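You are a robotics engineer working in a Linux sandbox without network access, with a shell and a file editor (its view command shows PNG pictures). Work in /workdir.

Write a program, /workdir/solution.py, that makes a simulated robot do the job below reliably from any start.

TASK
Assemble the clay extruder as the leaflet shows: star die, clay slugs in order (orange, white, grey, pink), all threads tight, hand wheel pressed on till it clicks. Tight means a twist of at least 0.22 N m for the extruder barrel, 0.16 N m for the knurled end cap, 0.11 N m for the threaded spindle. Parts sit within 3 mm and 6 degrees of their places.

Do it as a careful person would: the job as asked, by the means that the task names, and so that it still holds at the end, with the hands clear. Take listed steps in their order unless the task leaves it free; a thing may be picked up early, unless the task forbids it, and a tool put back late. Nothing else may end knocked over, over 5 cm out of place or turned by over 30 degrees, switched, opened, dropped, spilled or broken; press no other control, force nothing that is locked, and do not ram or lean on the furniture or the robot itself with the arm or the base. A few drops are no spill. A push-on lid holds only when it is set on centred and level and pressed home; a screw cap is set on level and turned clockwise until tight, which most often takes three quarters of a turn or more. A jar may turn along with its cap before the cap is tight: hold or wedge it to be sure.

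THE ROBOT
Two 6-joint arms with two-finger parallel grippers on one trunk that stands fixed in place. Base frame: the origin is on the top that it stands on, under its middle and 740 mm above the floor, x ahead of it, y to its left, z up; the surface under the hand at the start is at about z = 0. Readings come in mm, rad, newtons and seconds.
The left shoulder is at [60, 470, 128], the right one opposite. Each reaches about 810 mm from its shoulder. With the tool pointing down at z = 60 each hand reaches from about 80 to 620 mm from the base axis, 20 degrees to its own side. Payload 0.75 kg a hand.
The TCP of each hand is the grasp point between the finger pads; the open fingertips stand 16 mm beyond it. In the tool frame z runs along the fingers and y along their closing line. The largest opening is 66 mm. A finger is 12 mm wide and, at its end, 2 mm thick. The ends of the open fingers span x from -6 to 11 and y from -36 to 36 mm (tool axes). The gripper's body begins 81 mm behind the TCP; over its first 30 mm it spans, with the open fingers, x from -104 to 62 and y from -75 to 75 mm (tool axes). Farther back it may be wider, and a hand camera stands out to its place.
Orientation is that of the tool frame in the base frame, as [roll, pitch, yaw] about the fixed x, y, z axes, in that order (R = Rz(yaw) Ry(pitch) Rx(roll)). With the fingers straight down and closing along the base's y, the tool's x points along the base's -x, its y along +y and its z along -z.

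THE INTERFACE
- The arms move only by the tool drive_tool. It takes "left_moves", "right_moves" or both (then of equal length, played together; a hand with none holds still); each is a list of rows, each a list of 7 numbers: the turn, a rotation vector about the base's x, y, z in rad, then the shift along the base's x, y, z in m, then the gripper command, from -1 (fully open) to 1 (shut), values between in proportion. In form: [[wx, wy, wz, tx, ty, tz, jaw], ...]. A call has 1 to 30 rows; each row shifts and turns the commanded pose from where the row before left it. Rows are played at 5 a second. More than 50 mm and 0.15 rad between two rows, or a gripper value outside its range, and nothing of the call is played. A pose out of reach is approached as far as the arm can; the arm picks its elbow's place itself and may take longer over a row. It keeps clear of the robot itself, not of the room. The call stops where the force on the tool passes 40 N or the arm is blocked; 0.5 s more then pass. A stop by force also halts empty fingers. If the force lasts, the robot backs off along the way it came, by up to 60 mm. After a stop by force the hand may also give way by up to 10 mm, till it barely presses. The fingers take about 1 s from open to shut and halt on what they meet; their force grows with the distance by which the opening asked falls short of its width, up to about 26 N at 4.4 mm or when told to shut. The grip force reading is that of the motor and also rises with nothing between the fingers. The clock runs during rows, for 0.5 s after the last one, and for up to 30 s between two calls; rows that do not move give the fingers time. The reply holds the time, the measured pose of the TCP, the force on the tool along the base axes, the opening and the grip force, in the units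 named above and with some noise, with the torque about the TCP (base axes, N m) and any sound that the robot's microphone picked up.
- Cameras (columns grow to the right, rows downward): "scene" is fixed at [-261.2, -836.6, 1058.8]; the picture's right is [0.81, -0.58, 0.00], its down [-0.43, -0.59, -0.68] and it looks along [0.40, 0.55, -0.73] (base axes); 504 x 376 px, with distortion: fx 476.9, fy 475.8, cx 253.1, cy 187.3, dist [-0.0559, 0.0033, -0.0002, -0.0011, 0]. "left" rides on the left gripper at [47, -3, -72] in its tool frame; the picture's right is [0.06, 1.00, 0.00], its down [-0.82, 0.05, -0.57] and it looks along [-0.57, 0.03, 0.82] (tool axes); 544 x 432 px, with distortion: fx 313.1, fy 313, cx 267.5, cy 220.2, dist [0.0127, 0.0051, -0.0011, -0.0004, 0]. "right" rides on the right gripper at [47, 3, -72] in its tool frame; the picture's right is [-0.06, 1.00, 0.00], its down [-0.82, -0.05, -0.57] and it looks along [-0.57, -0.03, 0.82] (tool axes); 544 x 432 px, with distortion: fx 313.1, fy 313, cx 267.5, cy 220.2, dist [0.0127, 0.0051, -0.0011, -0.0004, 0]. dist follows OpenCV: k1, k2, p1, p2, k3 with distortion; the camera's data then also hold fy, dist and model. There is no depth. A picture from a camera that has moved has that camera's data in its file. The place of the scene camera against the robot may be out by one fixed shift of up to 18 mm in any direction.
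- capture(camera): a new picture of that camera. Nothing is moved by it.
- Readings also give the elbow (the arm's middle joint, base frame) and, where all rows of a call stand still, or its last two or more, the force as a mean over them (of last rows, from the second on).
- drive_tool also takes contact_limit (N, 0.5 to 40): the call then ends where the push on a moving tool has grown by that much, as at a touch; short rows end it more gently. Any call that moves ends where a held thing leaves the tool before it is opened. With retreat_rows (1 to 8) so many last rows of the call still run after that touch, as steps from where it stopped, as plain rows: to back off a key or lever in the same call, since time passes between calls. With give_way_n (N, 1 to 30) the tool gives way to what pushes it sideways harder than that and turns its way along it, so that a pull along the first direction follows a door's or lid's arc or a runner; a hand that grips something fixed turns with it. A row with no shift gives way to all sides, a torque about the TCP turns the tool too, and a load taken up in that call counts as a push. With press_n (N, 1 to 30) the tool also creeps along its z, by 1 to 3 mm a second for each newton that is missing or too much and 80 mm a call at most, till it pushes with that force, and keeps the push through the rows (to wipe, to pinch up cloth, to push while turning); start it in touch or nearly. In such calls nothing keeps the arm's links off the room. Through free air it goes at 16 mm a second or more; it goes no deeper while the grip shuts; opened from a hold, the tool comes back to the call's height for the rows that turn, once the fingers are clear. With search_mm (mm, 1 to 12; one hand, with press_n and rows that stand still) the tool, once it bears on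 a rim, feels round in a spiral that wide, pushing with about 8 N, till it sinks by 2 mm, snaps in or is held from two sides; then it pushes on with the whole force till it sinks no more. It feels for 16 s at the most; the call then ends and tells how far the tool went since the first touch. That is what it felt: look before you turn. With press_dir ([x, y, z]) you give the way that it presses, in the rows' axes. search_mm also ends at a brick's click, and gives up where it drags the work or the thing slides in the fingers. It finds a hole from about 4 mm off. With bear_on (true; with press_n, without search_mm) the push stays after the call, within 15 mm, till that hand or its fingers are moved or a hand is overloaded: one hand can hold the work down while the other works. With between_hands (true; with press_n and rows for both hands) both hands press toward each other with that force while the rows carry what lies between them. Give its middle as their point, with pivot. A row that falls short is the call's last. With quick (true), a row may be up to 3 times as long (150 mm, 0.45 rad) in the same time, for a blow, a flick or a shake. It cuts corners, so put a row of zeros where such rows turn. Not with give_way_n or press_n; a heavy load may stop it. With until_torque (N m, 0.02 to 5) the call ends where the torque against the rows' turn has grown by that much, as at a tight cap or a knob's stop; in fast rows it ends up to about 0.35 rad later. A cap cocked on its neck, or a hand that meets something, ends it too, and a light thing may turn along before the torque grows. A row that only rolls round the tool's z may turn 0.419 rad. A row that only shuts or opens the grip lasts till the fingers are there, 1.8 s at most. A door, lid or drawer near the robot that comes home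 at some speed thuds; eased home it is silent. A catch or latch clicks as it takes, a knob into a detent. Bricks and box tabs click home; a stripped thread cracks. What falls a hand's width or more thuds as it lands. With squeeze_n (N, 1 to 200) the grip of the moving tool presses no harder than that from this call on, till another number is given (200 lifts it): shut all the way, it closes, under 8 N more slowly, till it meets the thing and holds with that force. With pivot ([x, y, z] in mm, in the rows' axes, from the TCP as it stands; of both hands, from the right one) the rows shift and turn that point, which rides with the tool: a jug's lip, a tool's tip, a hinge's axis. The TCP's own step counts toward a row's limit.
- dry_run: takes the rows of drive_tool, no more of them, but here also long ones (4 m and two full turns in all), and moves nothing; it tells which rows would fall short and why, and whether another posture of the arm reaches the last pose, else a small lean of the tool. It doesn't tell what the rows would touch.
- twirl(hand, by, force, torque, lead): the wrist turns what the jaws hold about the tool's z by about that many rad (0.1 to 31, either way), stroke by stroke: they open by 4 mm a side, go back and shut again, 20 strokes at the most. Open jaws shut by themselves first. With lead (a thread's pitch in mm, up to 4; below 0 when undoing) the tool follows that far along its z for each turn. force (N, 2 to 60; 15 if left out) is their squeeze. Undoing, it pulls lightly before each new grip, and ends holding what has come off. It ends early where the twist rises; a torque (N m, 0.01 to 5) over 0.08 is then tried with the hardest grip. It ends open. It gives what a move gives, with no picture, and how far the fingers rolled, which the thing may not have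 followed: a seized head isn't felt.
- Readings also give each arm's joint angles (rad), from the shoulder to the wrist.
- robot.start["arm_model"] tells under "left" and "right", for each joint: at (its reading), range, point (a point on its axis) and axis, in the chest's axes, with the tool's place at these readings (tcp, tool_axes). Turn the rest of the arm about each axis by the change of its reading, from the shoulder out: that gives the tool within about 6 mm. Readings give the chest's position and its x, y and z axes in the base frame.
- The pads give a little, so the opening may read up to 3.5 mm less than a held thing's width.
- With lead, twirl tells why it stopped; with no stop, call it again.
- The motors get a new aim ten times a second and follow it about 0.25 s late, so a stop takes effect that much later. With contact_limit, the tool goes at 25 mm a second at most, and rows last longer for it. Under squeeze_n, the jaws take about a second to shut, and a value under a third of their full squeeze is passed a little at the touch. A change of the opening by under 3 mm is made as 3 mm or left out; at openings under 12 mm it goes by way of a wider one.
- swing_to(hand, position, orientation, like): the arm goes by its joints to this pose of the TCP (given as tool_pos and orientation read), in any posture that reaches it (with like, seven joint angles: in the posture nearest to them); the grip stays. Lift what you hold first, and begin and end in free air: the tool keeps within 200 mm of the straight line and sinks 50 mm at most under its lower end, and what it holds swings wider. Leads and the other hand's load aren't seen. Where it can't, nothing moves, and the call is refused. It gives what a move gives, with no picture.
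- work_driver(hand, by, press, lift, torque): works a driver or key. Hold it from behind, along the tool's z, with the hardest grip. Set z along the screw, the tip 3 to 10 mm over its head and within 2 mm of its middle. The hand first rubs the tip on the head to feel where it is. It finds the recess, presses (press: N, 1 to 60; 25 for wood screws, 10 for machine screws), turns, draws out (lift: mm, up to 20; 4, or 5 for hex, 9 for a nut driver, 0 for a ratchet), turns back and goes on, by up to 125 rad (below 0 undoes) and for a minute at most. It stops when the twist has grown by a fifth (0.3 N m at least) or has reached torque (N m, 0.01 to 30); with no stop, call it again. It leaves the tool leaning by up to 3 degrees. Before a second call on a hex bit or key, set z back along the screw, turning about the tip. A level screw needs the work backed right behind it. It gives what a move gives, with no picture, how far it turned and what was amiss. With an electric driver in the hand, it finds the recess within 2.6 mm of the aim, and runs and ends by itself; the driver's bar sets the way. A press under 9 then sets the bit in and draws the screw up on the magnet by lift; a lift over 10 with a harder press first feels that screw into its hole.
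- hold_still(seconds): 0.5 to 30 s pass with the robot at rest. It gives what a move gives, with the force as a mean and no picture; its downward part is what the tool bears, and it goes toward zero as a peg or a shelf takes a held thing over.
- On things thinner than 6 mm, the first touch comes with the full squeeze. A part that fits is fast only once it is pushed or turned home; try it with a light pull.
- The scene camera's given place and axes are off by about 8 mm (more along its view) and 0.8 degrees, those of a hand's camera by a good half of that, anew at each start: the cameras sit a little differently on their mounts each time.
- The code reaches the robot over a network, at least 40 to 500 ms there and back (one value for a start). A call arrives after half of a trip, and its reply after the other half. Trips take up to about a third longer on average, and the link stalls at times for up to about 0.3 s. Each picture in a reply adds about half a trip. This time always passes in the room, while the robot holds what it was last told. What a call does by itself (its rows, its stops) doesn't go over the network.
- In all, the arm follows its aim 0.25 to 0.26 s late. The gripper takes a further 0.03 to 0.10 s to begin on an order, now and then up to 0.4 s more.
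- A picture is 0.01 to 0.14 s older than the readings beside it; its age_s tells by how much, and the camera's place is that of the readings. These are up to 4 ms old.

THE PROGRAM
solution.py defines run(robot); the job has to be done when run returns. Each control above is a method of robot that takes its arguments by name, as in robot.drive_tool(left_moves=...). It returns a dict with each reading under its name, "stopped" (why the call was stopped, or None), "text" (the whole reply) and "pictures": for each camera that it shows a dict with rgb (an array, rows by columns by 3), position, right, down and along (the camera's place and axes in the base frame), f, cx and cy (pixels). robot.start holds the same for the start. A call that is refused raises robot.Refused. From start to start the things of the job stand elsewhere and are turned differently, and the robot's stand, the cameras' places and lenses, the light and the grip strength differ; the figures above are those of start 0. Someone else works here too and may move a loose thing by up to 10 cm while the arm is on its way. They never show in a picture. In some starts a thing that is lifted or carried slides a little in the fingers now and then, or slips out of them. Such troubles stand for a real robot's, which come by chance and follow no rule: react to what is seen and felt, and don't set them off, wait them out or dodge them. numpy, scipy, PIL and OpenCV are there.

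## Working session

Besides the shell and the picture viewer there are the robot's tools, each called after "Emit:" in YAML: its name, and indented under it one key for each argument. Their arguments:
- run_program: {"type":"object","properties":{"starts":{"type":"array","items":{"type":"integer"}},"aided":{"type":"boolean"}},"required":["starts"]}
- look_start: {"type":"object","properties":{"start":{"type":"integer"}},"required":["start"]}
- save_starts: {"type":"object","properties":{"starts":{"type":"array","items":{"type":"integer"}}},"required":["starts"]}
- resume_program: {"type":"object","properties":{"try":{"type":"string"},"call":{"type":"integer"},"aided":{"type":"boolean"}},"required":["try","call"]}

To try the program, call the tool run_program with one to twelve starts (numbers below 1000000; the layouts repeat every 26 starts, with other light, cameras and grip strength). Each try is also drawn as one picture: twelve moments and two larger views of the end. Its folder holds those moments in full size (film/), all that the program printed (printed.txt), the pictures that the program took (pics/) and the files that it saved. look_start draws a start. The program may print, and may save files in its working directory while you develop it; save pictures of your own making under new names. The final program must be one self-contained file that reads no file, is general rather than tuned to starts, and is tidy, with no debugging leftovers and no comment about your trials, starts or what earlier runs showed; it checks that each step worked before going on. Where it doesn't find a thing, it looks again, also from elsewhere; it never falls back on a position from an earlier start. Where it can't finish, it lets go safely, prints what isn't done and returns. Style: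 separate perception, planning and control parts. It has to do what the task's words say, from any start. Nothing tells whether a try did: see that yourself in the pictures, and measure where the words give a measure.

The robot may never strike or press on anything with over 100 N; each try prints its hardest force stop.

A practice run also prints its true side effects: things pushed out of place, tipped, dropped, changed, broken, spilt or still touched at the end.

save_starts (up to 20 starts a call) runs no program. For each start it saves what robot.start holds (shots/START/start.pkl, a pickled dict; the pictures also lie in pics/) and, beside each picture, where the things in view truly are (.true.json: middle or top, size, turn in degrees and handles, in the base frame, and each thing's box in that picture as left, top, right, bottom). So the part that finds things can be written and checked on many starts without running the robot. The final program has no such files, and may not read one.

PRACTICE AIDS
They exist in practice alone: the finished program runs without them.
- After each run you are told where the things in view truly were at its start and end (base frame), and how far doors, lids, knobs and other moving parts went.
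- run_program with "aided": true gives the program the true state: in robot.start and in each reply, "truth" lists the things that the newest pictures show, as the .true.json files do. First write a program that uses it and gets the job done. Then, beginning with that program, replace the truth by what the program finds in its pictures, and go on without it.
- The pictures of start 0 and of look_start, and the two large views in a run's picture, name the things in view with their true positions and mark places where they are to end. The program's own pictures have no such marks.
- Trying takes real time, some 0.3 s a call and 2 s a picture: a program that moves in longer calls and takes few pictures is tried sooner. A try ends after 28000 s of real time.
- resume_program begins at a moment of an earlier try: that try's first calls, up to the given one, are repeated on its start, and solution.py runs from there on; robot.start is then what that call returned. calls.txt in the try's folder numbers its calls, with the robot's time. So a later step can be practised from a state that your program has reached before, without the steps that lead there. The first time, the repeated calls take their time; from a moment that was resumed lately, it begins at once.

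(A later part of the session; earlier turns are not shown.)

Emit:
run_program:
  starts: [29,60,40,43,45,48,49,50,51,39,41,42]
  aided: true

```text
start 29: the program ran to its end; ended at 1395 s after 677 calls; force stops 0; side effects: none; picture: runs/049_start29/film.png
truly, at the start (base frame, mm): cast extruder stand middle [351.0, 0.0, 31.0], turned -90.0 degrees; six-sided die holder middle [291.0, 160.0, 27.0], turned -90.0 degrees; star die middle [235.0, 294.0, 14.0], turned 85.0 degrees; orange clay slug middle [297.0, -108.0, 17.0], turned -175.0 degrees; white clay slug middle [221.0, -77.0, 17.0], turned 49.0 degrees; grey clay slug middle [208.0, -262.0, 17.0], turned -169.0 degrees; pink clay slug middle [371.0, -130.0, 17.0], turned 77.0 degrees; extruder piston middle [327.0, -287.0, 18.0], turned 103.0 degrees; extruder barrel middle [439.0, 104.0, 26.0], turned 8.0 degrees; knurled end cap middle [452.0, 5.0, 21.0], turned 93.0 degrees; threaded spindle middle [379.0, -306.0, 20.0], turned -92.0 degrees; hand wheel middle [448.0, 221.0, 19.0], turned -113.0 degrees; extruder ware board middle [371.0, 0.0, 5.0], turned -90.0 degrees; spindle block middle [441.0, -270.0, 32.0], turned -90.0 degrees; square die middle [291.0, 325.0, 14.0], turned -90.0 degrees; clay extruder leaflet middle [644.0, 0.0, 133.0], turned -90.0 degrees
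truly, at the end (base frame, mm): cast extruder stand middle [319.0, -162.0, 31.0], turned -92.0 degrees; six-sided die holder middle [319.0, -162.0, 55.0], turned -152.0 degrees; star die middle [318.0, -161.0, 59.0], turned 33.0 degrees; orange clay slug middle [150.0, -178.0, 8.0], turned -160.0 degrees; white clay slug middle [221.0, -78.0, 17.0], turned 49.0 degrees; grey clay slug middle [208.0, -264.0, 17.0], turned -169.0 degrees; pink clay slug middle [171.0, -18.0, 8.0], turned 104.0 degrees; extruder piston middle [327.0, -288.0, 18.0], turned 103.0 degrees; extruder barrel middle [281.0, -197.0, 68.0], turned 20.0 degrees; knurled end cap middle [452.0, 4.0, 21.0], turned 93.0 degrees; threaded spindle middle [378.0, -307.0, 20.0], turned -88.0 degrees; hand wheel middle [448.0, 220.0, 19.0], turned -113.0 degrees; square die middle [291.0, 324.0, 14.0], turned -90.0 degrees; spindle block middle [441.0, -271.0, 32.0], turned -90.0 degrees; sealed red paint pot middle [666.0, -427.0, 31.0], turned -78.0 degrees; terracotta pinch bowl middle [666.0, 503.0, 26.0], turned -90.0 degrees
Trouble with 'screw the barrel tight': the barrel is not on the holder
Trouble with 'screw the barrel tight': the barrel is not on the holder
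Trouble with 'screw the barrel tight': the barrel is not on the holder
Trouble with 'screw the barrel tight': the barrel is not on the holder
Trouble with 'screw the barrel tight': the barrel is not on the holder
Not done: screw the barrel tight; put the orange slug in; put the white slug in; put the grey slug in; put the pink slug in; put the piston in; screw the cap tight; screw the spindle tight; press the hand wheel on

start 60: the program ran to its end; ended at 1543 s after 640 calls; force stops 0; side effects: none; picture: runs/049_start60/film.png
truly, at the start (base frame, mm): cast extruder stand middle [301.0, 0.0, 31.0], turned -90.0 degrees; six-sided die holder middle [83.0, 88.0, 18.0], turned 31.0 degrees; star die middle [166.0, 85.0, 14.0], turned -100.0 degrees; orange clay slug middle [149.0, -241.0, 14.0], turned 1.0 degrees; white clay slug middle [178.0, -347.0, 17.0], turned 163.0 degrees; grey clay slug middle [255.0, -207.0, 17.0], turned 151.0 degrees; pink clay slug middle [404.0, -50.0, 17.0], turned -57.0 degrees; extruder piston middle [279.0, -345.0, 18.0], turned -133.0 degrees; extruder barrel middle [404.0, 56.0, 26.0], turned 165.0 degrees; knurled end cap middle [312.0, -199.0, 21.0], turned 98.0 degrees; threaded spindle middle [319.0, -285.0, 20.0], turned 116.0 degrees; hand wheel middle [373.0, 328.0, 19.0], turned -25.0 degrees; extruder ware board middle [321.0, 0.0, 5.0], turned -90.0 degrees; spindle block middle [391.0, -270.0, 32.0], turned -90.0 degrees; clay extruder leaflet middle [594.0, 0.0, 133.0], turned -90.0 degrees; sealed green paint pot middle [641.0, -347.0, 31.0], turned -78.0 degrees
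truly, at the end (base frame, mm): cast extruder stand middle [227.0, -99.0, 31.0], turned -90.0 degrees; six-sided die holder middle [227.0, -99.0, 55.0], turned 29.0 degrees; extruder barrel middle [227.0, -99.0, 110.0], turned -153.0 degrees; knurled end cap middle [227.0, -99.0, 159.0], turned -145.0 degrees; threaded spindle middle [227.0, -99.0, 200.0], turned 131.0 degrees; hand wheel middle [227.0, -99.0, 252.0], turned -100.0 degrees; square die middle [240.0, 323.0, 14.0], turned -90.0 degrees; spindle block middle [390.0, -273.0, 32.0], turned -90.0 degrees; sealed red paint pot middle [616.0, -427.0, 31.0], turned -78.0 degrees; terracotta pinch bowl middle [616.0, 503.0, 26.0], turned -90.0 degrees
The extruder is assembled.

start 40: the program ran to its end; ended at 1735 s after 912 calls; force stops 0; side effects: none; picture: runs/049_start40/film.png
truly, at the start (base frame, mm): cast extruder stand middle [351.0, 0.0, 31.0], turned -90.0 degrees; six-sided die holder middle [291.0, 160.0, 27.0], turned -90.0 degrees; star die middle [196.0, 269.0, 10.0], turned -61.0 degrees; orange clay slug middle [286.0, -104.0, 17.0], turned 11.0 degrees; white clay slug middle [148.0, -184.0, 8.0], turned -65.0 degrees; grey clay slug middle [274.0, -321.0, 17.0], turned 18.0 degrees; pink clay slug middle [442.0, -30.0, 17.0], turned 73.0 degrees; extruder piston middle [352.0, -299.0, 18.0], turned -170.0 degrees; extruder barrel middle [482.0, 154.0, 26.0], turned 80.0 degrees; knurled end cap middle [500.0, -127.0, 21.0], turned 51.0 degrees; threaded spindle middle [375.0, -397.0, 20.0], turned -119.0 degrees; hand wheel middle [449.0, 326.0, 19.0], turned 26.0 degrees; extruder ware board middle [371.0, 0.0, 5.0], turned -90.0 degrees; spindle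 block middle [441.0, -270.0, 32.0], turned -90.0 degrees; clay extruder leaflet middle [644.0, 0.0, 133.0], turned -90.0 degrees
truly, at the end (base frame, mm): cast extruder stand middle [281.0, -138.0, 31.0], turned -91.0 degrees; six-sided die holder middle [281.0, -138.0, 55.0], turned -153.0 degrees; extruder barrel middle [281.0, -138.0, 110.0], turned 125.0 degrees; knurled end cap middle [281.0, -138.0, 159.0], turned 48.0 degrees; hand wheel middle [281.0, -138.0, 252.0], turned -46.0 degrees; square die middle [290.0, 323.0, 14.0], turned -90.0 degrees; spindle block middle [439.0, -273.0, 32.0], turned -90.0 degrees; sealed red paint pot middle [666.0, -427.0, 31.0], turned -78.0 degrees; terracotta pinch bowl middle [666.0, 503.0, 26.0], turned -90.0 degrees
Trouble with 'put the star die in': the star die does not go into the holder
Trouble with 'put the star die in': the star die does not go into the holder
Trouble with 'put the star die in': the star die does not go into the holder
Trouble with 'put the star die in': the star die does not go into the holder
The extruder is assembled.

start 43: the program ran to its end; ended at 1769 s after 778 calls; force stops 0; side effects: none; picture: runs/049_start43/film.png
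truly, at the start (base frame, mm): cast extruder stand middle [351.0, 0.0, 31.0], turned -90.0 degrees; six-sided die holder middle [291.0, 160.0, 27.0], turned -90.0 degrees; star die middle [151.0, 34.0, 5.0], turned 121.0 degrees; orange clay slug middle [322.0, -344.0, 17.0], turned 155.0 degrees; white clay slug middle [215.0, -265.0, 17.0], turned -10.0 degrees; grey clay slug middle [222.0, -20.0, 17.0], turned 139.0 degrees; pink clay slug middle [464.0, -134.0, 17.0], turned -139.0 degrees; extruder piston middle [328.0, -281.0, 18.0], turned -25.0 degrees; extruder barrel middle [451.0, 105.0, 26.0], turned 174.0 degrees; knurled end cap middle [458.0, -14.0, 21.0], turned -139.0 degrees; threaded spindle middle [437.0, -372.0, 20.0], turned -158.0 degrees; hand wheel middle [485.0, 225.0, 19.0], turned -58.0 degrees; extruder ware board middle [371.0, 0.0, 5.0], turned -90.0 degrees; spindle block middle [441.0, -270.0, 32.0], turned -90.0 degrees; square die middle [291.0, 325.0, 14.0], turned -90.0 degrees; clay extruder leaflet middle [648.0, 25.0, 133.0], turned -89.0 degrees
truly, at the end (base frame, mm): cast extruder stand middle [308.0, -157.0, 31.0], turned -93.0 degrees; six-sided die holder middle [308.0, -157.0, 55.0], turned -94.0 degrees; extruder barrel middle [308.0, -157.0, 110.0], turned -159.0 degrees; knurled end cap middle [308.0, -157.0, 159.0], turned -153.0 degrees; hand wheel middle [308.0, -157.0, 252.0], turned -132.0 degrees; square die middle [290.0, 323.0, 14.0], turned -90.0 degrees; spindle block middle [439.0, -273.0, 32.0], turned -90.0 degrees; sealed red paint pot middle [666.0, -427.0, 31.0], turned -78.0 degrees; terracotta pinch bowl middle [666.0, 503.0, 26.0], turned -90.0 degrees
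Trouble with 'screw the cap tight': the cap slipped out of the right hand
Trouble with 'screw the cap tight': the cap slipped out of the right hand
Trouble with 'screw the cap tight': something holds the right hand 5 mm off its place
The extruder is assembled.

start 45: the program ran to its end; ended at 1588 s after 677 calls; force stops 0; side effects: none; picture: runs/049_start45/film.png
truly, at the start (base frame, mm): cast extruder stand middle [351.0, 0.0, 31.0], turned -90.0 degrees; six-sided die holder middle [291.0, 160.0, 27.0], turned -90.0 degrees; star die middle [149.0, -61.0, 5.0], turned -64.0 degrees; orange clay slug middle [182.0, -160.0, 8.0], turned -42.0 degrees; white clay slug middle [242.0, -192.0, 17.0], turned 10.0 degrees; grey clay slug middle [259.0, -271.0, 17.0], turned 93.0 degrees; pink clay slug middle [485.0, 18.0, 17.0], turned -159.0 degrees; extruder piston middle [340.0, -120.0, 18.0], turned -92.0 degrees; extruder barrel middle [392.0, 145.0, 26.0], turned 152.0 degrees; knurled end cap middle [486.0, 140.0, 21.0], turned 0.0 degrees; threaded spindle middle [400.0, -379.0, 20.0], turned 141.0 degrees; hand wheel middle [440.0, 341.0, 19.0], turned 139.0 degrees; extruder ware board middle [371.0, 0.0, 5.0], turned -90.0 degrees; spindle block middle [441.0, -270.0, 32.0], turned -90.0 degrees; square die middle [291.0, 325.0, 14.0], turned -90.0 degrees; clay extruder leaflet middle [644.0, 0.0, 133.0], turned -90.0 degrees
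truly, at the end (base frame, mm): cast extruder stand middle [268.0, -95.0, 31.0], turned -91.0 degrees; six-sided die holder middle [268.0, -95.0, 55.0], turned -152.0 degrees; extruder barrel middle [268.0, -95.0, 110.0], turned 152.0 degrees; knurled end cap middle [268.0, -95.0, 159.0], turned -77.0 degrees; threaded spindle middle [268.0, -95.0, 200.0], turned -14.0 degrees; hand wheel middle [268.0, -95.0, 252.0], turned 56.0 degrees; square die middle [290.0, 324.0, 14.0], turned -90.0 degrees; spindle block middle [439.0, -272.0, 32.0], turned -90.0 degrees; sealed red paint pot middle [666.0, -427.0, 31.0], turned -78.0 degrees
The extruder is assembled.

start 48: the program ran to its end; ended at 1619 s after 774 calls; force stops 0; side effects: none; picture: runs/049_start48/film.png
truly, at the start (base frame, mm): cast extruder stand middle [370.0, -120.0, 31.0], turned 92.0 degrees; six-sided die holder middle [291.0, 160.0, 27.0], turned -90.0 degrees; star die middle [140.0, 30.0, 5.0], turned 63.0 degrees; orange clay slug middle [83.0, -269.0, 8.0], turned -38.0 degrees; white clay slug middle [255.0, -133.0, 17.0], turned 176.0 degrees; grey clay slug middle [314.0, -382.0, 17.0], turned 11.0 degrees; pink clay slug middle [504.0, 80.0, 17.0], turned -121.0 degrees; extruder piston middle [328.0, -262.0, 18.0], turned 163.0 degrees; extruder barrel middle [390.0, 151.0, 26.0], turned -100.0 degrees; knurled end cap middle [478.0, -76.0, 21.0], turned 96.0 degrees; threaded spindle middle [387.0, -372.0, 20.0], turned 16.0 degrees; hand wheel middle [421.0, 319.0, 19.0], turned 134.0 degrees; extruder ware board middle [371.0, 0.0, 5.0], turned -90.0 degrees; clay extruder leaflet middle [644.0, 0.0, 133.0], turned -90.0 degrees; spindle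 block middle [441.0, -270.0, 32.0], turned -90.0 degrees
truly, at the end (base frame, mm): cast extruder stand middle [286.0, -155.0, 31.0], turned 78.0 degrees; six-sided die holder middle [286.0, -155.0, 55.0], turned -103.0 degrees; extruder barrel middle [286.0, -155.0, 110.0], turned -56.0 degrees; knurled end cap middle [286.0, -155.0, 159.0], turned 104.0 degrees; hand wheel middle [286.0, -155.0, 252.0], turned 61.0 degrees; square die middle [290.0, 325.0, 14.0], turned -90.0 degrees; spindle block middle [439.0, -271.0, 32.0], turned -90.0 degrees; sealed red paint pot middle [666.0, -427.0, 31.0], turned -78.0 degrees; terracotta pinch bowl middle [666.0, 503.0, 26.0], turned -90.0 degrees
Trouble with 'put the star die in': the star die slipped out of the right hand
Trouble with 'put the star die in': the star die slipped out of the right hand
Trouble with 'screw the barrel tight': the barrel slipped out of the left hand
The extruder is assembled.

start 49: the program ran to its end; ended at 1514 s after 647 calls; force stops 0; side effects: none; picture: runs/049_start49/film.png
truly, at the start (base frame, mm): cast extruder stand middle [350.0, -10.0, 31.0], turned -91.0 degrees; six-sided die holder middle [124.0, 71.0, 18.0], turned 46.0 degrees; star die middle [256.0, 155.0, 14.0], turned -93.0 degrees; orange clay slug middle [268.0, -416.0, 17.0], turned 91.0 degrees; white clay slug middle [210.0, -401.0, 17.0], turned -112.0 degrees; grey clay slug middle [250.0, -67.0, 17.0], turned -128.0 degrees; pink clay slug middle [372.0, -159.0, 17.0], turned -95.0 degrees; extruder piston middle [328.0, -321.0, 18.0], turned 80.0 degrees; extruder barrel middle [473.0, -28.0, 26.0], turned -87.0 degrees; knurled end cap middle [361.0, 134.0,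 21.0], turned 31.0 degrees; threaded spindle middle [510.0, -276.0, 20.0], turned -121.0 degrees; hand wheel middle [464.0, 222.0, 19.0], turned 164.0 degrees; extruder ware board middle [370.0, -10.0, 5.0], turned -91.0 degrees; spindle block middle [436.0, -281.0, 32.0], turned -91.0 degrees; clay extruder leaflet middle [644.0, 0.0, 133.0], turned -90.0 degrees; square die middle [294.0, 316.0, 14.0], turned -91.0 degrees
truly, at the end (base frame, mm): cast extruder stand middle [356.0, -151.0, 31.0], turned -89.0 degrees; six-sided die holder middle [356.0, -151.0, 55.0], turned -30.0 degrees; extruder barrel middle [356.0, -151.0, 110.0], turned 76.0 degrees; knurled end cap middle [356.0, -151.0, 159.0], turned -21.0 degrees; threaded spindle middle [356.0, -151.0, 200.0], turned -22.0 degrees; hand wheel middle [356.0, -151.0, 252.0], turned 90.0 degrees; square die middle [294.0, 315.0, 14.0], turned -91.0 degrees; spindle block middle [435.0, -283.0, 32.0], turned -90.0 degrees; sealed red paint pot middle [666.0, -427.0, 31.0], turned -78.0 degrees; terracotta pinch bowl middle [666.0, 503.0, 26.0], turned -90.0 degrees
The extruder is assembled.

start 50: the program ran to its end; ended at 1451 s after 628 calls; force stops 0; side effects: none; picture: runs/049_start50/film.png
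truly, at the start (base frame, mm): cast extruder stand middle [346.0, -17.0, 31.0], turned -89.0 degrees; six-sided die holder middle [283.0, 142.0, 27.0], turned -89.0 degrees; star die middle [210.0, 92.0, 14.0], turned -101.0 degrees; orange clay slug middle [207.0, -19.0, 17.0], turned -107.0 degrees; white clay slug middle [206.0, -152.0, 17.0], turned 82.0 degrees; grey clay slug middle [248.0, -104.0, 17.0], turned -80.0 degrees; pink clay slug middle [457.0, -111.0, 17.0], turned -149.0 degrees; extruder piston middle [337.0, -301.0, 18.0], turned -147.0 degrees; extruder barrel middle [482.0, 132.0, 26.0], turned -90.0 degrees; knurled end cap middle [473.0, 48.0, 21.0], turned -139.0 degrees; threaded spindle middle [384.0, -409.0, 20.0], turned -18.0 degrees; hand wheel middle [519.0, 270.0, 19.0], turned 46.0 degrees; extruder ware board middle [366.0, -16.0, 5.0], turned -89.0 degrees; square die middle [281.0, 307.0, 14.0], turned -89.0 degrees; spindle block middle [441.0, -285.0, 32.0], turned -89.0 degrees; clay extruder leaflet middle [644.0, 0.0, 133.0], turned -90.0 degrees
truly, at the end (base frame, mm): cast extruder stand middle [357.0, -157.0, 31.0], turned -87.0 degrees; six-sided die holder middle [357.0, -157.0, 55.0], turned -148.0 degrees; extruder barrel middle [357.0, -157.0, 110.0], turned 91.0 degrees; knurled end cap middle [357.0, -157.0, 159.0], turned 157.0 degrees; hand wheel middle [357.0, -157.0, 252.0], turned -40.0 degrees; square die middle [281.0, 306.0, 14.0], turned -89.0 degrees; spindle block middle [437.0, -288.0, 32.0], turned -89.0 degrees; sealed red paint pot middle [666.0, -427.0, 31.0], turned -78.0 degrees; terracotta pinch bowl middle [666.0, 503.0, 26.0], turned -90.0 degrees
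The extruder is assembled.

start 51: the program ran to its end; ended at 1322 s after 677 calls; force stops 0; side effects: none; picture: runs/049_start51/film.png
truly, at the start (base frame, mm): cast extruder stand middle [367.0, 21.0, 31.0], turned -89.0 degrees; six-sided die holder middle [291.0, 160.0, 27.0], turned -90.0 degrees; star die middle [227.0, 321.0, 14.0], turned -117.0 degrees; orange clay slug middle [218.0, 50.0, 17.0], turned 172.0 degrees; white clay slug middle [209.0, -291.0, 17.0], turned 35.0 degrees; grey clay slug middle [319.0, -307.0, 17.0], turned -109.0 degrees; pink clay slug middle [481.0, 24.0, 17.0], turned 140.0 degrees; extruder piston middle [361.0, -223.0, 18.0], turned 8.0 degrees; extruder barrel middle [460.0, 143.0, 26.0], turned 155.0 degrees; knurled end cap middle [350.0, -125.0, 21.0], turned 80.0 degrees; threaded spindle middle [435.0, -368.0, 20.0], turned 68.0 degrees; hand wheel middle [502.0, 226.0, 19.0], turned -177.0 degrees; extruder ware board middle [371.0, 0.0, 5.0], turned -90.0 degrees; spindle block middle [441.0, -270.0, 32.0], turned -90.0 degrees; square die middle [291.0, 325.0, 14.0], turned -90.0 degrees; clay extruder leaflet middle [644.0, 0.0, 133.0], turned -90.0 degrees
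truly, at the end (base frame, mm): cast extruder stand middle [276.0, -105.0, 31.0], turned -88.0 degrees; six-sided die holder middle [276.0, -105.0, 55.0], turned -150.0 degrees; extruder barrel middle [276.0, -105.0, 110.0], turned -133.0 degrees; knurled end cap middle [276.0, -105.0, 159.0], turned 94.0 degrees; hand wheel middle [276.0, -105.0, 252.0], turned 76.0 degrees; square die middle [290.0, 324.0, 14.0], turned -90.0 degrees; spindle block middle [439.0, -272.0, 32.0], turned -90.0 degrees; sealed red paint pot middle [666.0, -427.0, 31.0], turned -78.0 degrees; terracotta pinch bowl middle [666.0, 503.0, 26.0], turned -90.0 degrees
Trouble with 'bring the stand within reach': the cap slipped out of the right hand
Trouble with 'seat the die holder': the holder slipped out of the right hand
The extruder is assembled.

start 39: the program ran to its end; ended at 1115 s after 546 calls; force stops 0; side effects: none; picture: runs/049_start39/film.png
truly, at the start (base frame, mm): cast extruder stand middle [351.0, -50.0, 31.0], turned -90.0 degrees; six-sided die holder middle [291.0, 110.0, 27.0], turned -90.0 degrees; star die middle [159.0, 7.0, 5.0], turned -93.0 degrees; orange clay slug middle [112.0, -353.0, 8.0], turned -92.0 degrees; white clay slug middle [262.0, -233.0, 17.0], turned -166.0 degrees; grey clay slug middle [185.0, -338.0, 8.0], turned 99.0 degrees; pink clay slug middle [499.0, -116.0, 17.0], turned 25.0 degrees; extruder piston middle [356.0, -323.0, 18.0], turned 25.0 degrees; extruder barrel middle [471.0, -51.0, 26.0], turned -91.0 degrees; knurled end cap middle [433.0, -176.0, 21.0], turned 22.0 degrees; threaded spindle middle [508.0, -288.0, 20.0], turned -103.0 degrees; hand wheel middle [525.0, 223.0, 19.0],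 turned 22.0 degrees; spindle block middle [441.0, -320.0, 32.0], turned -90.0 degrees; square die middle [291.0, 275.0, 14.0], turned -90.0 degrees; extruder ware board middle [371.0, -50.0, 5.0], turned -90.0 degrees; terracotta pinch bowl middle [666.0, 453.0, 26.0], turned -90.0 degrees
truly, at the end (base frame, mm): cast extruder stand middle [275.0, -130.0, 31.0], turned -88.0 degrees; six-sided die holder middle [275.0, -130.0, 55.0], turned -89.0 degrees; extruder barrel middle [275.0, -130.0, 110.0], turned 145.0 degrees; knurled end cap middle [275.0, -130.0, 159.0], turned 44.0 degrees; hand wheel middle [275.0, -130.0, 252.0], turned -99.0 degrees; spindle block middle [438.0, -322.0, 32.0], turned -90.0 degrees; terracotta pinch bowl middle [666.0, 453.0, 26.0], turned -90.0 degrees
The extruder is assembled.

start 41: the program ran to its end; ended at 1356 s after 659 calls; force stops 0; side effects: none; picture: runs/049_start41/film.png
truly, at the start (base frame, mm): cast extruder stand middle [362.0, 61.0, 31.0], turned -1.0 degrees; six-sided die holder middle [291.0, 160.0, 27.0], turned -90.0 degrees; star die middle [224.0, 249.0, 14.0], turned 101.0 degrees; orange clay slug middle [242.0, -70.0, 17.0], turned -5.0 degrees; white clay slug middle [216.0, -314.0, 17.0], turned 26.0 degrees; grey clay slug middle [297.0, -249.0, 17.0], turned -45.0 degrees; pink clay slug middle [344.0, -169.0, 17.0], turned 31.0 degrees; extruder piston middle [350.0, -392.0, 18.0], turned -151.0 degrees; extruder barrel middle [456.0, -80.0, 26.0], turned 177.0 degrees; knurled end cap middle [409.0, -171.0, 21.0], turned -39.0 degrees; threaded spindle middle [379.0, -319.0, 20.0], turned -67.0 degrees; hand wheel middle [408.0, 359.0, 19.0], turned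 -160.0 degrees; extruder ware board middle [371.0, 0.0, 5.0], turned -90.0 degrees; spindle block middle [441.0, -270.0, 32.0], turned -90.0 degrees; square die middle [291.0, 325.0, 14.0], turned -90.0 degrees; clay extruder leaflet middle [645.0, 28.0, 133.0], turned -90.0 degrees
truly, at the end (base frame, mm): cast extruder stand middle [291.0, -138.0, 31.0], turned 10.0 degrees; six-sided die holder middle [291.0, -138.0, 55.0], turned -110.0 degrees; extruder piston middle [291.0, -138.0, 136.0], turned -101.0 degrees; extruder barrel middle [291.0, -138.0, 110.0], turned 2.0 degrees; knurled end cap middle [292.0, -279.0, 21.0], turned 169.0 degrees; threaded spindle middle [379.0, -320.0, 20.0], turned -56.0 degrees; hand wheel middle [407.0, 358.0, 19.0], turned -160.0 degrees; square die middle [290.0, 324.0, 14.0], turned -90.0 degrees; spindle block middle [441.0, -271.0, 32.0], turned -90.0 degrees; sealed red paint pot middle [666.0, -427.0, 31.0], turned -78.0 degrees; terracotta pinch bowl middle [666.0, 503.0, 26.0], turned -90.0 degrees
Trouble with 'screw the cap tight': the cap slipped out of the right hand
Trouble with 'screw the cap tight': the cap does not reach its thread
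Trouble with 'screw the cap tight': the cap does not reach its thread
Trouble with 'screw the cap tight': the cap does not reach its thread
Trouble with 'screw the cap tight': the cap does not reach its thread
Not done: screw the cap tight; screw the spindle tight; press the hand wheel on

start 42: the program ran to its end; ended at 1385 s after 656 calls; force stops 0; side effects: none; picture: runs/049_start42/film.png
truly, at the start (base frame, mm): cast extruder stand middle [355.0, 166.0, 31.0], turned 174.0 degrees; six-sided die holder middle [133.0, 183.0, 18.0], turned -95.0 degrees; star die middle [241.0, 61.0, 14.0], turned -16.0 degrees; white clay slug middle [320.0, -321.0, 17.0], turned -126.0 degrees; grey clay slug middle [124.0, -27.0, 8.0], turned 121.0 degrees; pink clay slug middle [461.0, -84.0, 17.0], turned 35.0 degrees; extruder piston middle [356.0, -254.0, 18.0], turned -155.0 degrees; extruder barrel middle [470.0, 142.0, 26.0], turned 137.0 degrees; knurled end cap middle [362.0, -169.0, 21.0], turned 50.0 degrees; threaded spindle middle [487.0, -359.0, 20.0], turned -47.0 degrees; hand wheel middle [360.0, 332.0, 19.0], turned -52.0 degrees; spindle block middle [441.0, -270.0, 32.0], turned -90.0 degrees; extruder ware board middle [371.0, 0.0, 5.0], turned -90.0 degrees; square die middle [291.0, 325.0, 14.0], turned -90.0 degrees; clay extruder leaflet middle [644.0, 0.0, 133.0], turned -90.0 degrees
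truly, at the end (base frame, mm): cast extruder stand middle [299.0, -152.0, 31.0], turned -178.0 degrees; extruder barrel middle [299.0, -152.0, 110.0], turned 159.0 degrees; knurled end cap middle [299.0, -152.0, 159.0], turned 177.0 degrees; threaded spindle middle [299.0, -152.0, 200.0], turned -8.0 degrees; hand wheel middle [299.0, -152.0, 252.0], turned -123.0 degrees; square die middle [291.0, 323.0, 14.0], turned -90.0 degrees; spindle block middle [438.0, -274.0, 32.0], turned -88.0 degrees; sealed red paint pot middle [666.0, -427.0, 31.0], turned -78.0 degrees; terracotta pinch bowl middle [666.0, 503.0, 26.0], turned -90.0 degrees
Trouble with 'screw the barrel tight': no free way was found for the hand
The extruder is assembled.
```

```bash
cd /workdir/dev; ls; wc -l src/*; python3 sm.py 049 | cut -c1-220 | head -150
```

```text
a1.py
a2.py
a3.py
a4.py
a5.py
a6.py
a7.py
b1.py
b2.py
b3.py
b4.py
b5.py
ba.py
ba2.py
base0.py
build.py
c.py
chk.py
data.py
devlog.py
e1.py
e2.py
e3.py
e4.py
e5.py
e_tmp.py
ed.py
fing.py
fing2.py
fit.py
g4.py
g5.py
geo.py
geo2.py
geo3.py
harness.py
kin.py
lib.py
log.txt
m.py
mon.sh
mont.py
off.py
q1.py
q2.py
sfm.py
sm.py
src
src_ctx3
src_ctx5
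src_ctx7
src_ctx8a
src_ctx9a
ss.py
stats.py
t1.py
t10.py
t11.py
t12.py
t13.py
t14.py
t2.py
t3.py
t4.py
t5.py
t6.py
t7.py
t8.py
t9.py
tc.py
tc2.py
td.py
tp.py
u1.py
u2.py
x1.py
x2.py
x3.py
x4.py
x5.py
x6.py
x7.py
x8.py
y1.py
z1.py
   184 src/10_geometry.py
    80 src/20_robot.py
    73 src/30_things.py
   228 src/40_views.py
   107 src/45_fit.py
   346 src/50_find.py
    54 src/55_measure.py
   429 src/60_plan.py
   170 src/70_arm.py
   264 src/80_job.py
   358 src/90_assembly.py
  2293 total
049_start29 done 4 t 348.3 relay 5 setdown 6 push 1 flip 0 surv 8 near 1 tw  tube 2/.93 wheel 
      #210 HEARD thud
      TROUBLE screw the barrel tight the barrel is not on the holder
      TROUBLE screw the barrel tight the barrel is not on the holder
      TROUBLE screw the barrel tight the barrel is not on the holder
      TROUBLE screw the barrel tight the barrel is not on the holder
      TROUBLE screw the barrel tight the barrel is not on the holder
   => Not done: screw the barrel tight; put the orange slug in; put the white slug in; put the grey slug in; put the
049_start39 done 13 t 1110.2 relay 6 setdown 7 push 1 flip 0 surv 0 near 2 tw 0.37 0.40 0.32 tube 3/.92 -3/.71 -1/.71 -1/.66 0/.63 -1/.74 wheel 
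      #245 HEARD thud
049_start40 done 13 t 1729.9 relay 9 setdown 17 push 1 flip 1 surv 0 near 1 tw 0.37 0.36 0.37 tube 2/.89 -4/.82 -1/.83 -2/.78 0/.78 -1/.75 wheel 
      TROUBLE put the star die in the star die does not go into the holder
      SLID star die
      TROUBLE put the star die in the star die does not go into the holder
      TROUBLE put the star die in the star die does not go into the holder
      TROUBLE put the star die in the star die does not go into the holder
049_start41 done 10 t 840.2 relay 6 setdown 12 push 1 flip 0 surv 0 near 2 tw 0.41 tube 1/.94 -8/.83 -4/.83 -2/.79 -2/.76 -1/.69 wheel 
      TROUBLE screw the cap tight the cap slipped out of the right hand
      TROUBLE screw the cap tight the cap does not reach its thread
      SLID cap
      TROUBLE screw the cap tight the cap does not reach its thread
      TROUBLE screw the cap tight the cap does not reach its thread
      TROUBLE screw the cap tight the cap does not reach its thread
   => Not done: screw the cap tight; screw the spindle tight; press the hand wheel on
049_start42 done 13 t 1379.2 relay 8 setdown 9 push 2 flip 0 surv 0 near 2 tw 0.36 0.38 0.22 tube 1/.95 -3/.84 -1/.84 -2/.79 -1/.77 -2/.78 wheel 
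      SLID star die
      TROUBLE screw the barrel tight no free way was found for the hand
049_start43 done 13 t 1762.8 relay 9 setdown 11 push 1 flip 1 surv 0 near 1 tw 0.39 0.36 0.24 tube 1/.92 -3/.85 -3/.82 0/.84 0/.78 -2/.74 wheel 
      TROUBLE screw the cap tight the cap slipped out of the right hand
      TROUBLE screw the cap tight the cap slipped out of the right hand
      TROUBLE screw the cap tight something holds the right hand 5 mm off its place
049_start45 done 13 t 1582.2 relay 10 setdown 10 push 1 flip 1 surv 0 near 2 tw 0.45 0.39 0.22 tube 3/.86 -2/.72 -2/.70 -1/.69 -1/.70 0/.77 wheel 
049_start48 done 13 t 1613.8 relay 9 setdown 10 push 1 flip 1 surv 0 near 1 tw 0.41 0.45 0.23 tube 2/.95 -4/.84 -1/.85 -1/.82 -2/.75 -1/.74 wheel 
      TROUBLE put the star die in the star die slipped out of the right hand
      TROUBLE put the star die in the star die slipped out of the right hand
      TROUBLE screw the barrel tight the barrel slipped out of the left hand
      #444 HEARD thud
049_start49 done 13 t 1507.6 relay 10 setdown 9 push 1 flip 1 surv 0 near 3 tw 0.36 0.37 0.27 tube 1/.96 -2/.90 -1/.85 -2/.84 -1/.79 -2/.70 wheel 
049_start50 done 13 t 1444.9 relay 8 setdown 9 push 1 flip 1 surv 0 near 2 tw 0.37 0.42 0.27 tube 2/.91 -6/.84 -2/.84 -2/.77 -1/.75 -1/.64 wheel 
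      SLID pink slug
049_start51 done 13 t 1316.6 relay 8 setdown 9 push 1 flip 0 surv 0 near 2 tw 0.39 0.39 0.28 tube 1/.93 -2/.84 -2/.88 -1/.83 0/.82 -1/.76 wheel 
      TROUBLE bring the stand within reach the cap slipped out of the right hand
      TROUBLE seat the die holder the holder slipped out of the right hand
      #356 HEARD thud
049_start60 done 13 t 1536.3 relay 8 setdown 8 push 1 flip 1 surv 0 near 1 tw 0.37 0.37 0.24 tube 2/.93 -5/.79 -4/.77 -2/.79 0/.77 -1/.74 wheel 
```

```bash
cd /workdir/dev; cat src/80_job.py
```

```text
# ======================================================================================
# Control: finding, taking and setting down
# ======================================================================================

# Where each hand looks at the table from: azimuth, radius, height, turn and lean.
SURVEY = [(0, 300, 250, 30, -15), (20, 300, 250, -30, -15), (20, 360, 250, 60, -30), (40, 420, 250, 60, -15),
          (40, 470, 250, 60, 0), (70, 300, 250, 30, -15), (70, 240, 250, 0, -15), (60, 360, 250, -60, -30)]


class Handling:
    """Both arms at work among the things on the table."""

    def __init__(self, robot):
        self.robot = robot  #DEV
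        self.arms = {side: Arm(robot, side) for side in SIDES}
        self.fitter = self.arms["right"]
        self.scene = Scene()
        self.surveys = 0
        self.just_found = None  # a thing that was looked for from close by and not touched since

    @property
    def kins(self):
        return [arm.kin for arm in self.arms.values()]

    def arm_of(self, kin):
        return next(arm for arm in self.arms.values() if arm.kin is kin)

    @staticmethod
    def spheres(arm):
        hand = hand_spheres(max(arm.opening, (1 - arm.jaw) * FULL_OPENING / 2))
        return np.vstack([hand, load_spheres(arm.load, arm.held)]) if arm.load else hand

    def route(self, arm, T, rest):
        for _ in range(3):
            arm.follow(plan_route(self.scene, arm.kin, arm.joints, arm.posture(T), self.spheres(arm)), rest=rest)
            if np.linalg.norm((arm.tool - T)[:3, 3]) < 25:
                return
            L('  SHORT', P(T), rd(arm))  #DEV
        raise Trouble(f"the {arm.side} hand does not get to where it is sent")

    def park(self, arm):
        T = arm.kin.around_shoulder(-5 * DEG, 260, 270)
        if np.linalg.norm(arm.tool[:3, 3] - T[:3, 3]) > 40:
            self.route(arm, T, 0)

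    def travel(self, arm, T, rest=2):
        """Takes a hand through free air to a pose, with the other one out of the way."""
        for other in self.arms.values():
            if other is not arm:
                self.park(other)
        self.route(arm, T, rest)

    def views_from(self, arm, poses):
        arm.set_jaw(FULL_OPENING)
        views = []
        for T in poses:
            if arm.kin.reaches(T) and min(self.scene.room(arm.kin, arm.posture(T), self.spheres(arm))) > 15:
                self.travel(arm, T)
                views.append(arm.look())
        return views

    def survey(self):
        """Pictures of the whole table, from other places each time."""
        swing = (0, 10, -10)[self.surveys % 3]
        self.surveys += 1
        return [view for arm in self.arms.values() for view in self.views_from(arm, [
            arm.kin.around_shoulder((azimuth + swing) * DEG, radius, height, (turn - 2 * swing) * DEG, lean * DEG)
            for azimuth, radius, height, turn, lean in SURVEY])]

    def get_bearings(self):
        """Calibrates the arms and finds all the things."""
        scene = self.scene = Scene()
        for arm in self.arms.values():
            arm.kin.forget_calibration()
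        views = self.survey()
        keep_views(self, views, 'survey')  #DEV
        scene.poses["board"] = find_board(calibrate(views), views)
        leaflet = find_leaflet(views)
        if leaflet is not None:
            scene.poses["leaflet"] = leaflet
        self.look_for(scene.loose(), views)
        self.fitter = min(self.arms.values(), key=lambda arm: arm.kin.bearing(scene.middle("block"))[1])

    def look_for(self, names, views):
        """Finds things in some views; for those that are missing it looks over the table again."""
        scene = self.scene
        for surveys_left in (2, 1, 0):
            find_things(scene, views, names)
            report(self, names)  #DEV
            if len(views) > 5:
                scene.clutter = find_clutter(scene, views)
            names = [name for name in names if name not in scene.poses and name != "square die"]
            if not names or not surveys_left:
                break
            if len(views) > 5:
                scene.ruled_out = []
            views = self.survey()
            keep_views(self, views, 'again')  #DEV
        if set(names) - set(PARTS):
            raise Trouble(f"the {' and the '.join(names)} cannot be seen")

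    def look_near(self, name):
        """Looks for a thing about the place where it was last seen."""
        point = self.scene.middle(name)
        arm = min(self.arms.values(), key=lambda a: a.kin.bearing(point)[1])
        views = self.views_from(arm, list(outlooks(self.scene, arm.kin, point)))
        keep_views(self, views, 'near')  #DEV
        self.look_for([name], views)
        self.just_found = name

    def close_look(self, arm, name, T):
        """A thing's pose as the hand sees it from just before it; None if it was elsewhere and had to be found anew."""
        view = arm.look()
        seen, quality = refine(self.scene, name, T, [view], 4, known=True)
        L('hover', name, arm.side, P(arm.tool), 'seen', P(seen), 'moved', (seen - T)[:3, 3], 'q %.2f' % quality, tr(self, name))  #DEV
        show(view, [(SHAPES[name], seen)], 'hover_' + name)  #DEV
        trusted, self.just_found = self.just_found == name, None
        if quality > 0.3:
            return seen
        if trusted and quality > 0.12:
            return T
        if trusted:
            self.scene.ruled_out.append((name, self.scene.middle(name)))
        self.look_near(name)
        return None

    def pick(self, name, grasp):
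        """Takes a part and lifts it clear; False if it does not lie as the grasp was planned."""
        arm, scene, part = self.arm_of(grasp.kin), self.scene, PARTS[name]
        arm.set_jaw(grasp.opening)
        self.travel(arm, backed_off(grasp.tool, HOVER))
        planned = grasp.tool @ grasp.held
        T = self.close_look(arm, name, planned)
        if T is None:
            return False
        scene.poses[name] = T = pose(T[:3, 3], turn_onto(planned[:3, 2], T[:3, 2]) @ planned[:3, :3])
        tool = T @ inverse(grasp.held)
        if np.linalg.norm((tool - grasp.tool)[:3, 3]) > 7 or angle_between(tool[:3, 2], grasp.tool[:3, 2]) > 8 * DEG:
            return False
        arm.glide(backed_off(tool, 12))
        arm.settle(tool, within=1.0)
        held = inverse(arm.tool) @ T
        arm.grip(0, squeeze_n=part.squeeze)
        L('  gripped', arm.opening, arm.reply[arm.side + '_grasp_force'], 'held', P(held), tr(self, name))  #DEV
        if abs(arm.opening + 0.8 - width_in_pads(name, held)) > 3:
            if arm.opening < 5:
                scene.ruled_out.append((name, scene.middle(name)))
            raise Trouble(f"the fingers closed to {arm.opening:.0f} mm, which is not the width of the {name}")
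        view = self.lift(arm, name, held)
        if name == "holder":
            arm.held = inverse(view.tool) @ turn_to_corners(view.tool @ arm.held, [view])
            L('  hex yaw %.1f' % (np.degrees(yaw_of(arm.carried)) % 60), tr(self, name))  #DEV
        return True

    def lift(self, arm, name, held):
        """Lifts a gripped part clear, and returns a view of it in the fingers."""
        height = 75 if stands_in_block(self.scene, name) else 45
        arm.load, arm.held = name, held
        self.scene.remove(name)
        arm.rise(height)
        return self.check_hold(arm)

    @staticmethod
    def check_hold(arm):
        """Measures how the part sits in the fingers, and returns the view."""
        view = arm.look()
        arm.held, support = fit_held(arm.load, arm.held, view)
        L('  in hand', P(arm.held), arm.held[:3, 2], '%.2f' % support, 'opening', arm.opening, 'at', P(arm.carried), tr(arm, arm.load))  #DEV
        show(view, [(SHAPES[arm.load], view.tool @ arm.held)], 'held_' + arm.load)  #DEV
        return view

    def release(self, arm, back=35):
        name, arm.load = arm.load, None
        self.scene.poses[name] = arm.tool @ arm.held
        arm.grip(opening_for(name))
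        if back:
            arm.glide(backed_off(arm.tool, back))

    def aim(self, arm, base, turns):
        """Looks at a base from beside it: the pose, in one of some turns, that stands the held part on it."""
        scene, name = self.scene, arm.load
        place = plan_release(scene, arm.kin, name, arm.held, [pose(scene.top(base), R) for R in turns], [base])
        if place is None:
            raise Trouble(f"the hand cannot bring the {name} to the {base}")
        self.travel(arm, plan_side_look(scene, arm.kin, place @ inverse(arm.held), self.spheres(arm)))
        view = self.check_hold(arm)
        load = [(SHAPES[name], view.tool @ arm.held)]
        T, support = fit_mounted(scene, base, view, (3, 3, 1, 0, 0, 2 * (base not in PARTS)), load)
        L('  aim', base, P(T), 'moved', (T - scene.poses[base])[:3, 3], '%.2f' % support, tr(self, base))  #DEV
        show(view, load + [(SHAPES[base], T)], 'aim_' + name)  #DEV
        if support < 0.2:
            raise Trouble(f"the {base} is not where it was")
        scene.move(base, T)
        return pose(apply(T, height_of(base) * UP), place[:3, :3])

    def lower(self, arm, place, height):
        """Brings the held part to some height over a place, with a last look at its hold on the way."""
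        arm.glide(shifted(place, 12 * UP) @ inverse(arm.held), rest=1)
        self.check_hold(arm)
        arm.settle(shifted(place, height * UP) @ inverse(arm.held), way=UP)
        L('  lowered', rd(arm))  #DEV

    def set_down(self, arm, attitudes=ATTITUDES):
        """Puts the held part where the fitting arm can go on with it, in the first attitude that can be done."""
        scene, name = self.scene, arm.load
        for attitude in attitudes:
            place = plan_place(scene, arm.kin, name, arm.held, self.fitter.kin, attitude)
            if place is not None:
                break
        else:
            raise Trouble(f"there is no free place to set the {name} down")
        L('set down', name, attitude, P(place), P(place @ inverse(arm.held)))  #DEV
        if name == "spindle" and attitude == "standing":
            self.lower(arm, self.aim(arm, "block", [place[:3, :3]]), 3)
            arm.press(3)
            L('  pressed', P(arm.carried), rd(arm))  #DEV
            if arm.carried[2, 3] > place[2, 3] + 8:
                raise Trouble("the spindle does not go into the block")
            place = pose([*scene.poses["block"][:2, 3], place[2, 3]], place[:3, :3])
        else:
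            self.travel(arm, shifted(place, 30 * UP) @ inverse(arm.held))
            self.check_hold(arm)
            arm.glide(shifted(place, 10 * UP) @ inverse(arm.held))
            arm.settle(shifted(place, 0.7 * UP) @ inverse(arm.held), within=2.0, way=UP)
            place = shifted(place, (arm.carried - place)[:3, 3] * [1, 1, 0])
        self.release(arm)
        if attitude == "leaning":
            place = resting(name, apply(place, height_of(name) / 3 * UP), np.eye(3), scene.level(place[:3, 3]))
        scene.poses[name] = place

    def relay(self, name):
        """Moves a part to a better place."""
        grasp = plan_relay(self.scene, self.kins, self.fitter.kin, name)
        L('relay', name, 'tool', P(grasp.tool), 'held', P(grasp.held), grasp.opening)  #DEV
        if self.pick(name, grasp):
            self.set_down(self.arm_of(grasp.kin))

    def fetch(self, name):
        """Gets a part into the fitting hand, held squarely from above."""
        for _ in range(8):
            if name not in self.scene.poses:
                raise Trouble(f"the {name} cannot be seen")
            grasp = ready_grasp(self.scene, self.fitter.kin, name)
            if grasp is None:
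                self.relay(name)
            elif self.pick(name, grasp):
                if held_squarely(name, self.fitter.held):
                    return
                self.set_down(self.fitter)
        raise Trouble(f"the {name} could not be taken squarely")

    def let_go(self, attitudes=ATTITUDES):
        """Sets down what is held and takes the hands clear."""
        for arm in sorted(self.arms.values(), key=lambda arm: arm.tool[2, 3]):
            if not arm.load:
                arm.grip(max(arm.opening + 16, 30) if arm.opening > 5 else 0)
            if min(self.scene.room(arm.kin, arm.joints, self.spheres(arm))) < 15:
                arm.rise(55)
            if arm.load:
                self.check_hold(arm)
                self.set_down(arm, attitudes)
            self.park(arm)
```

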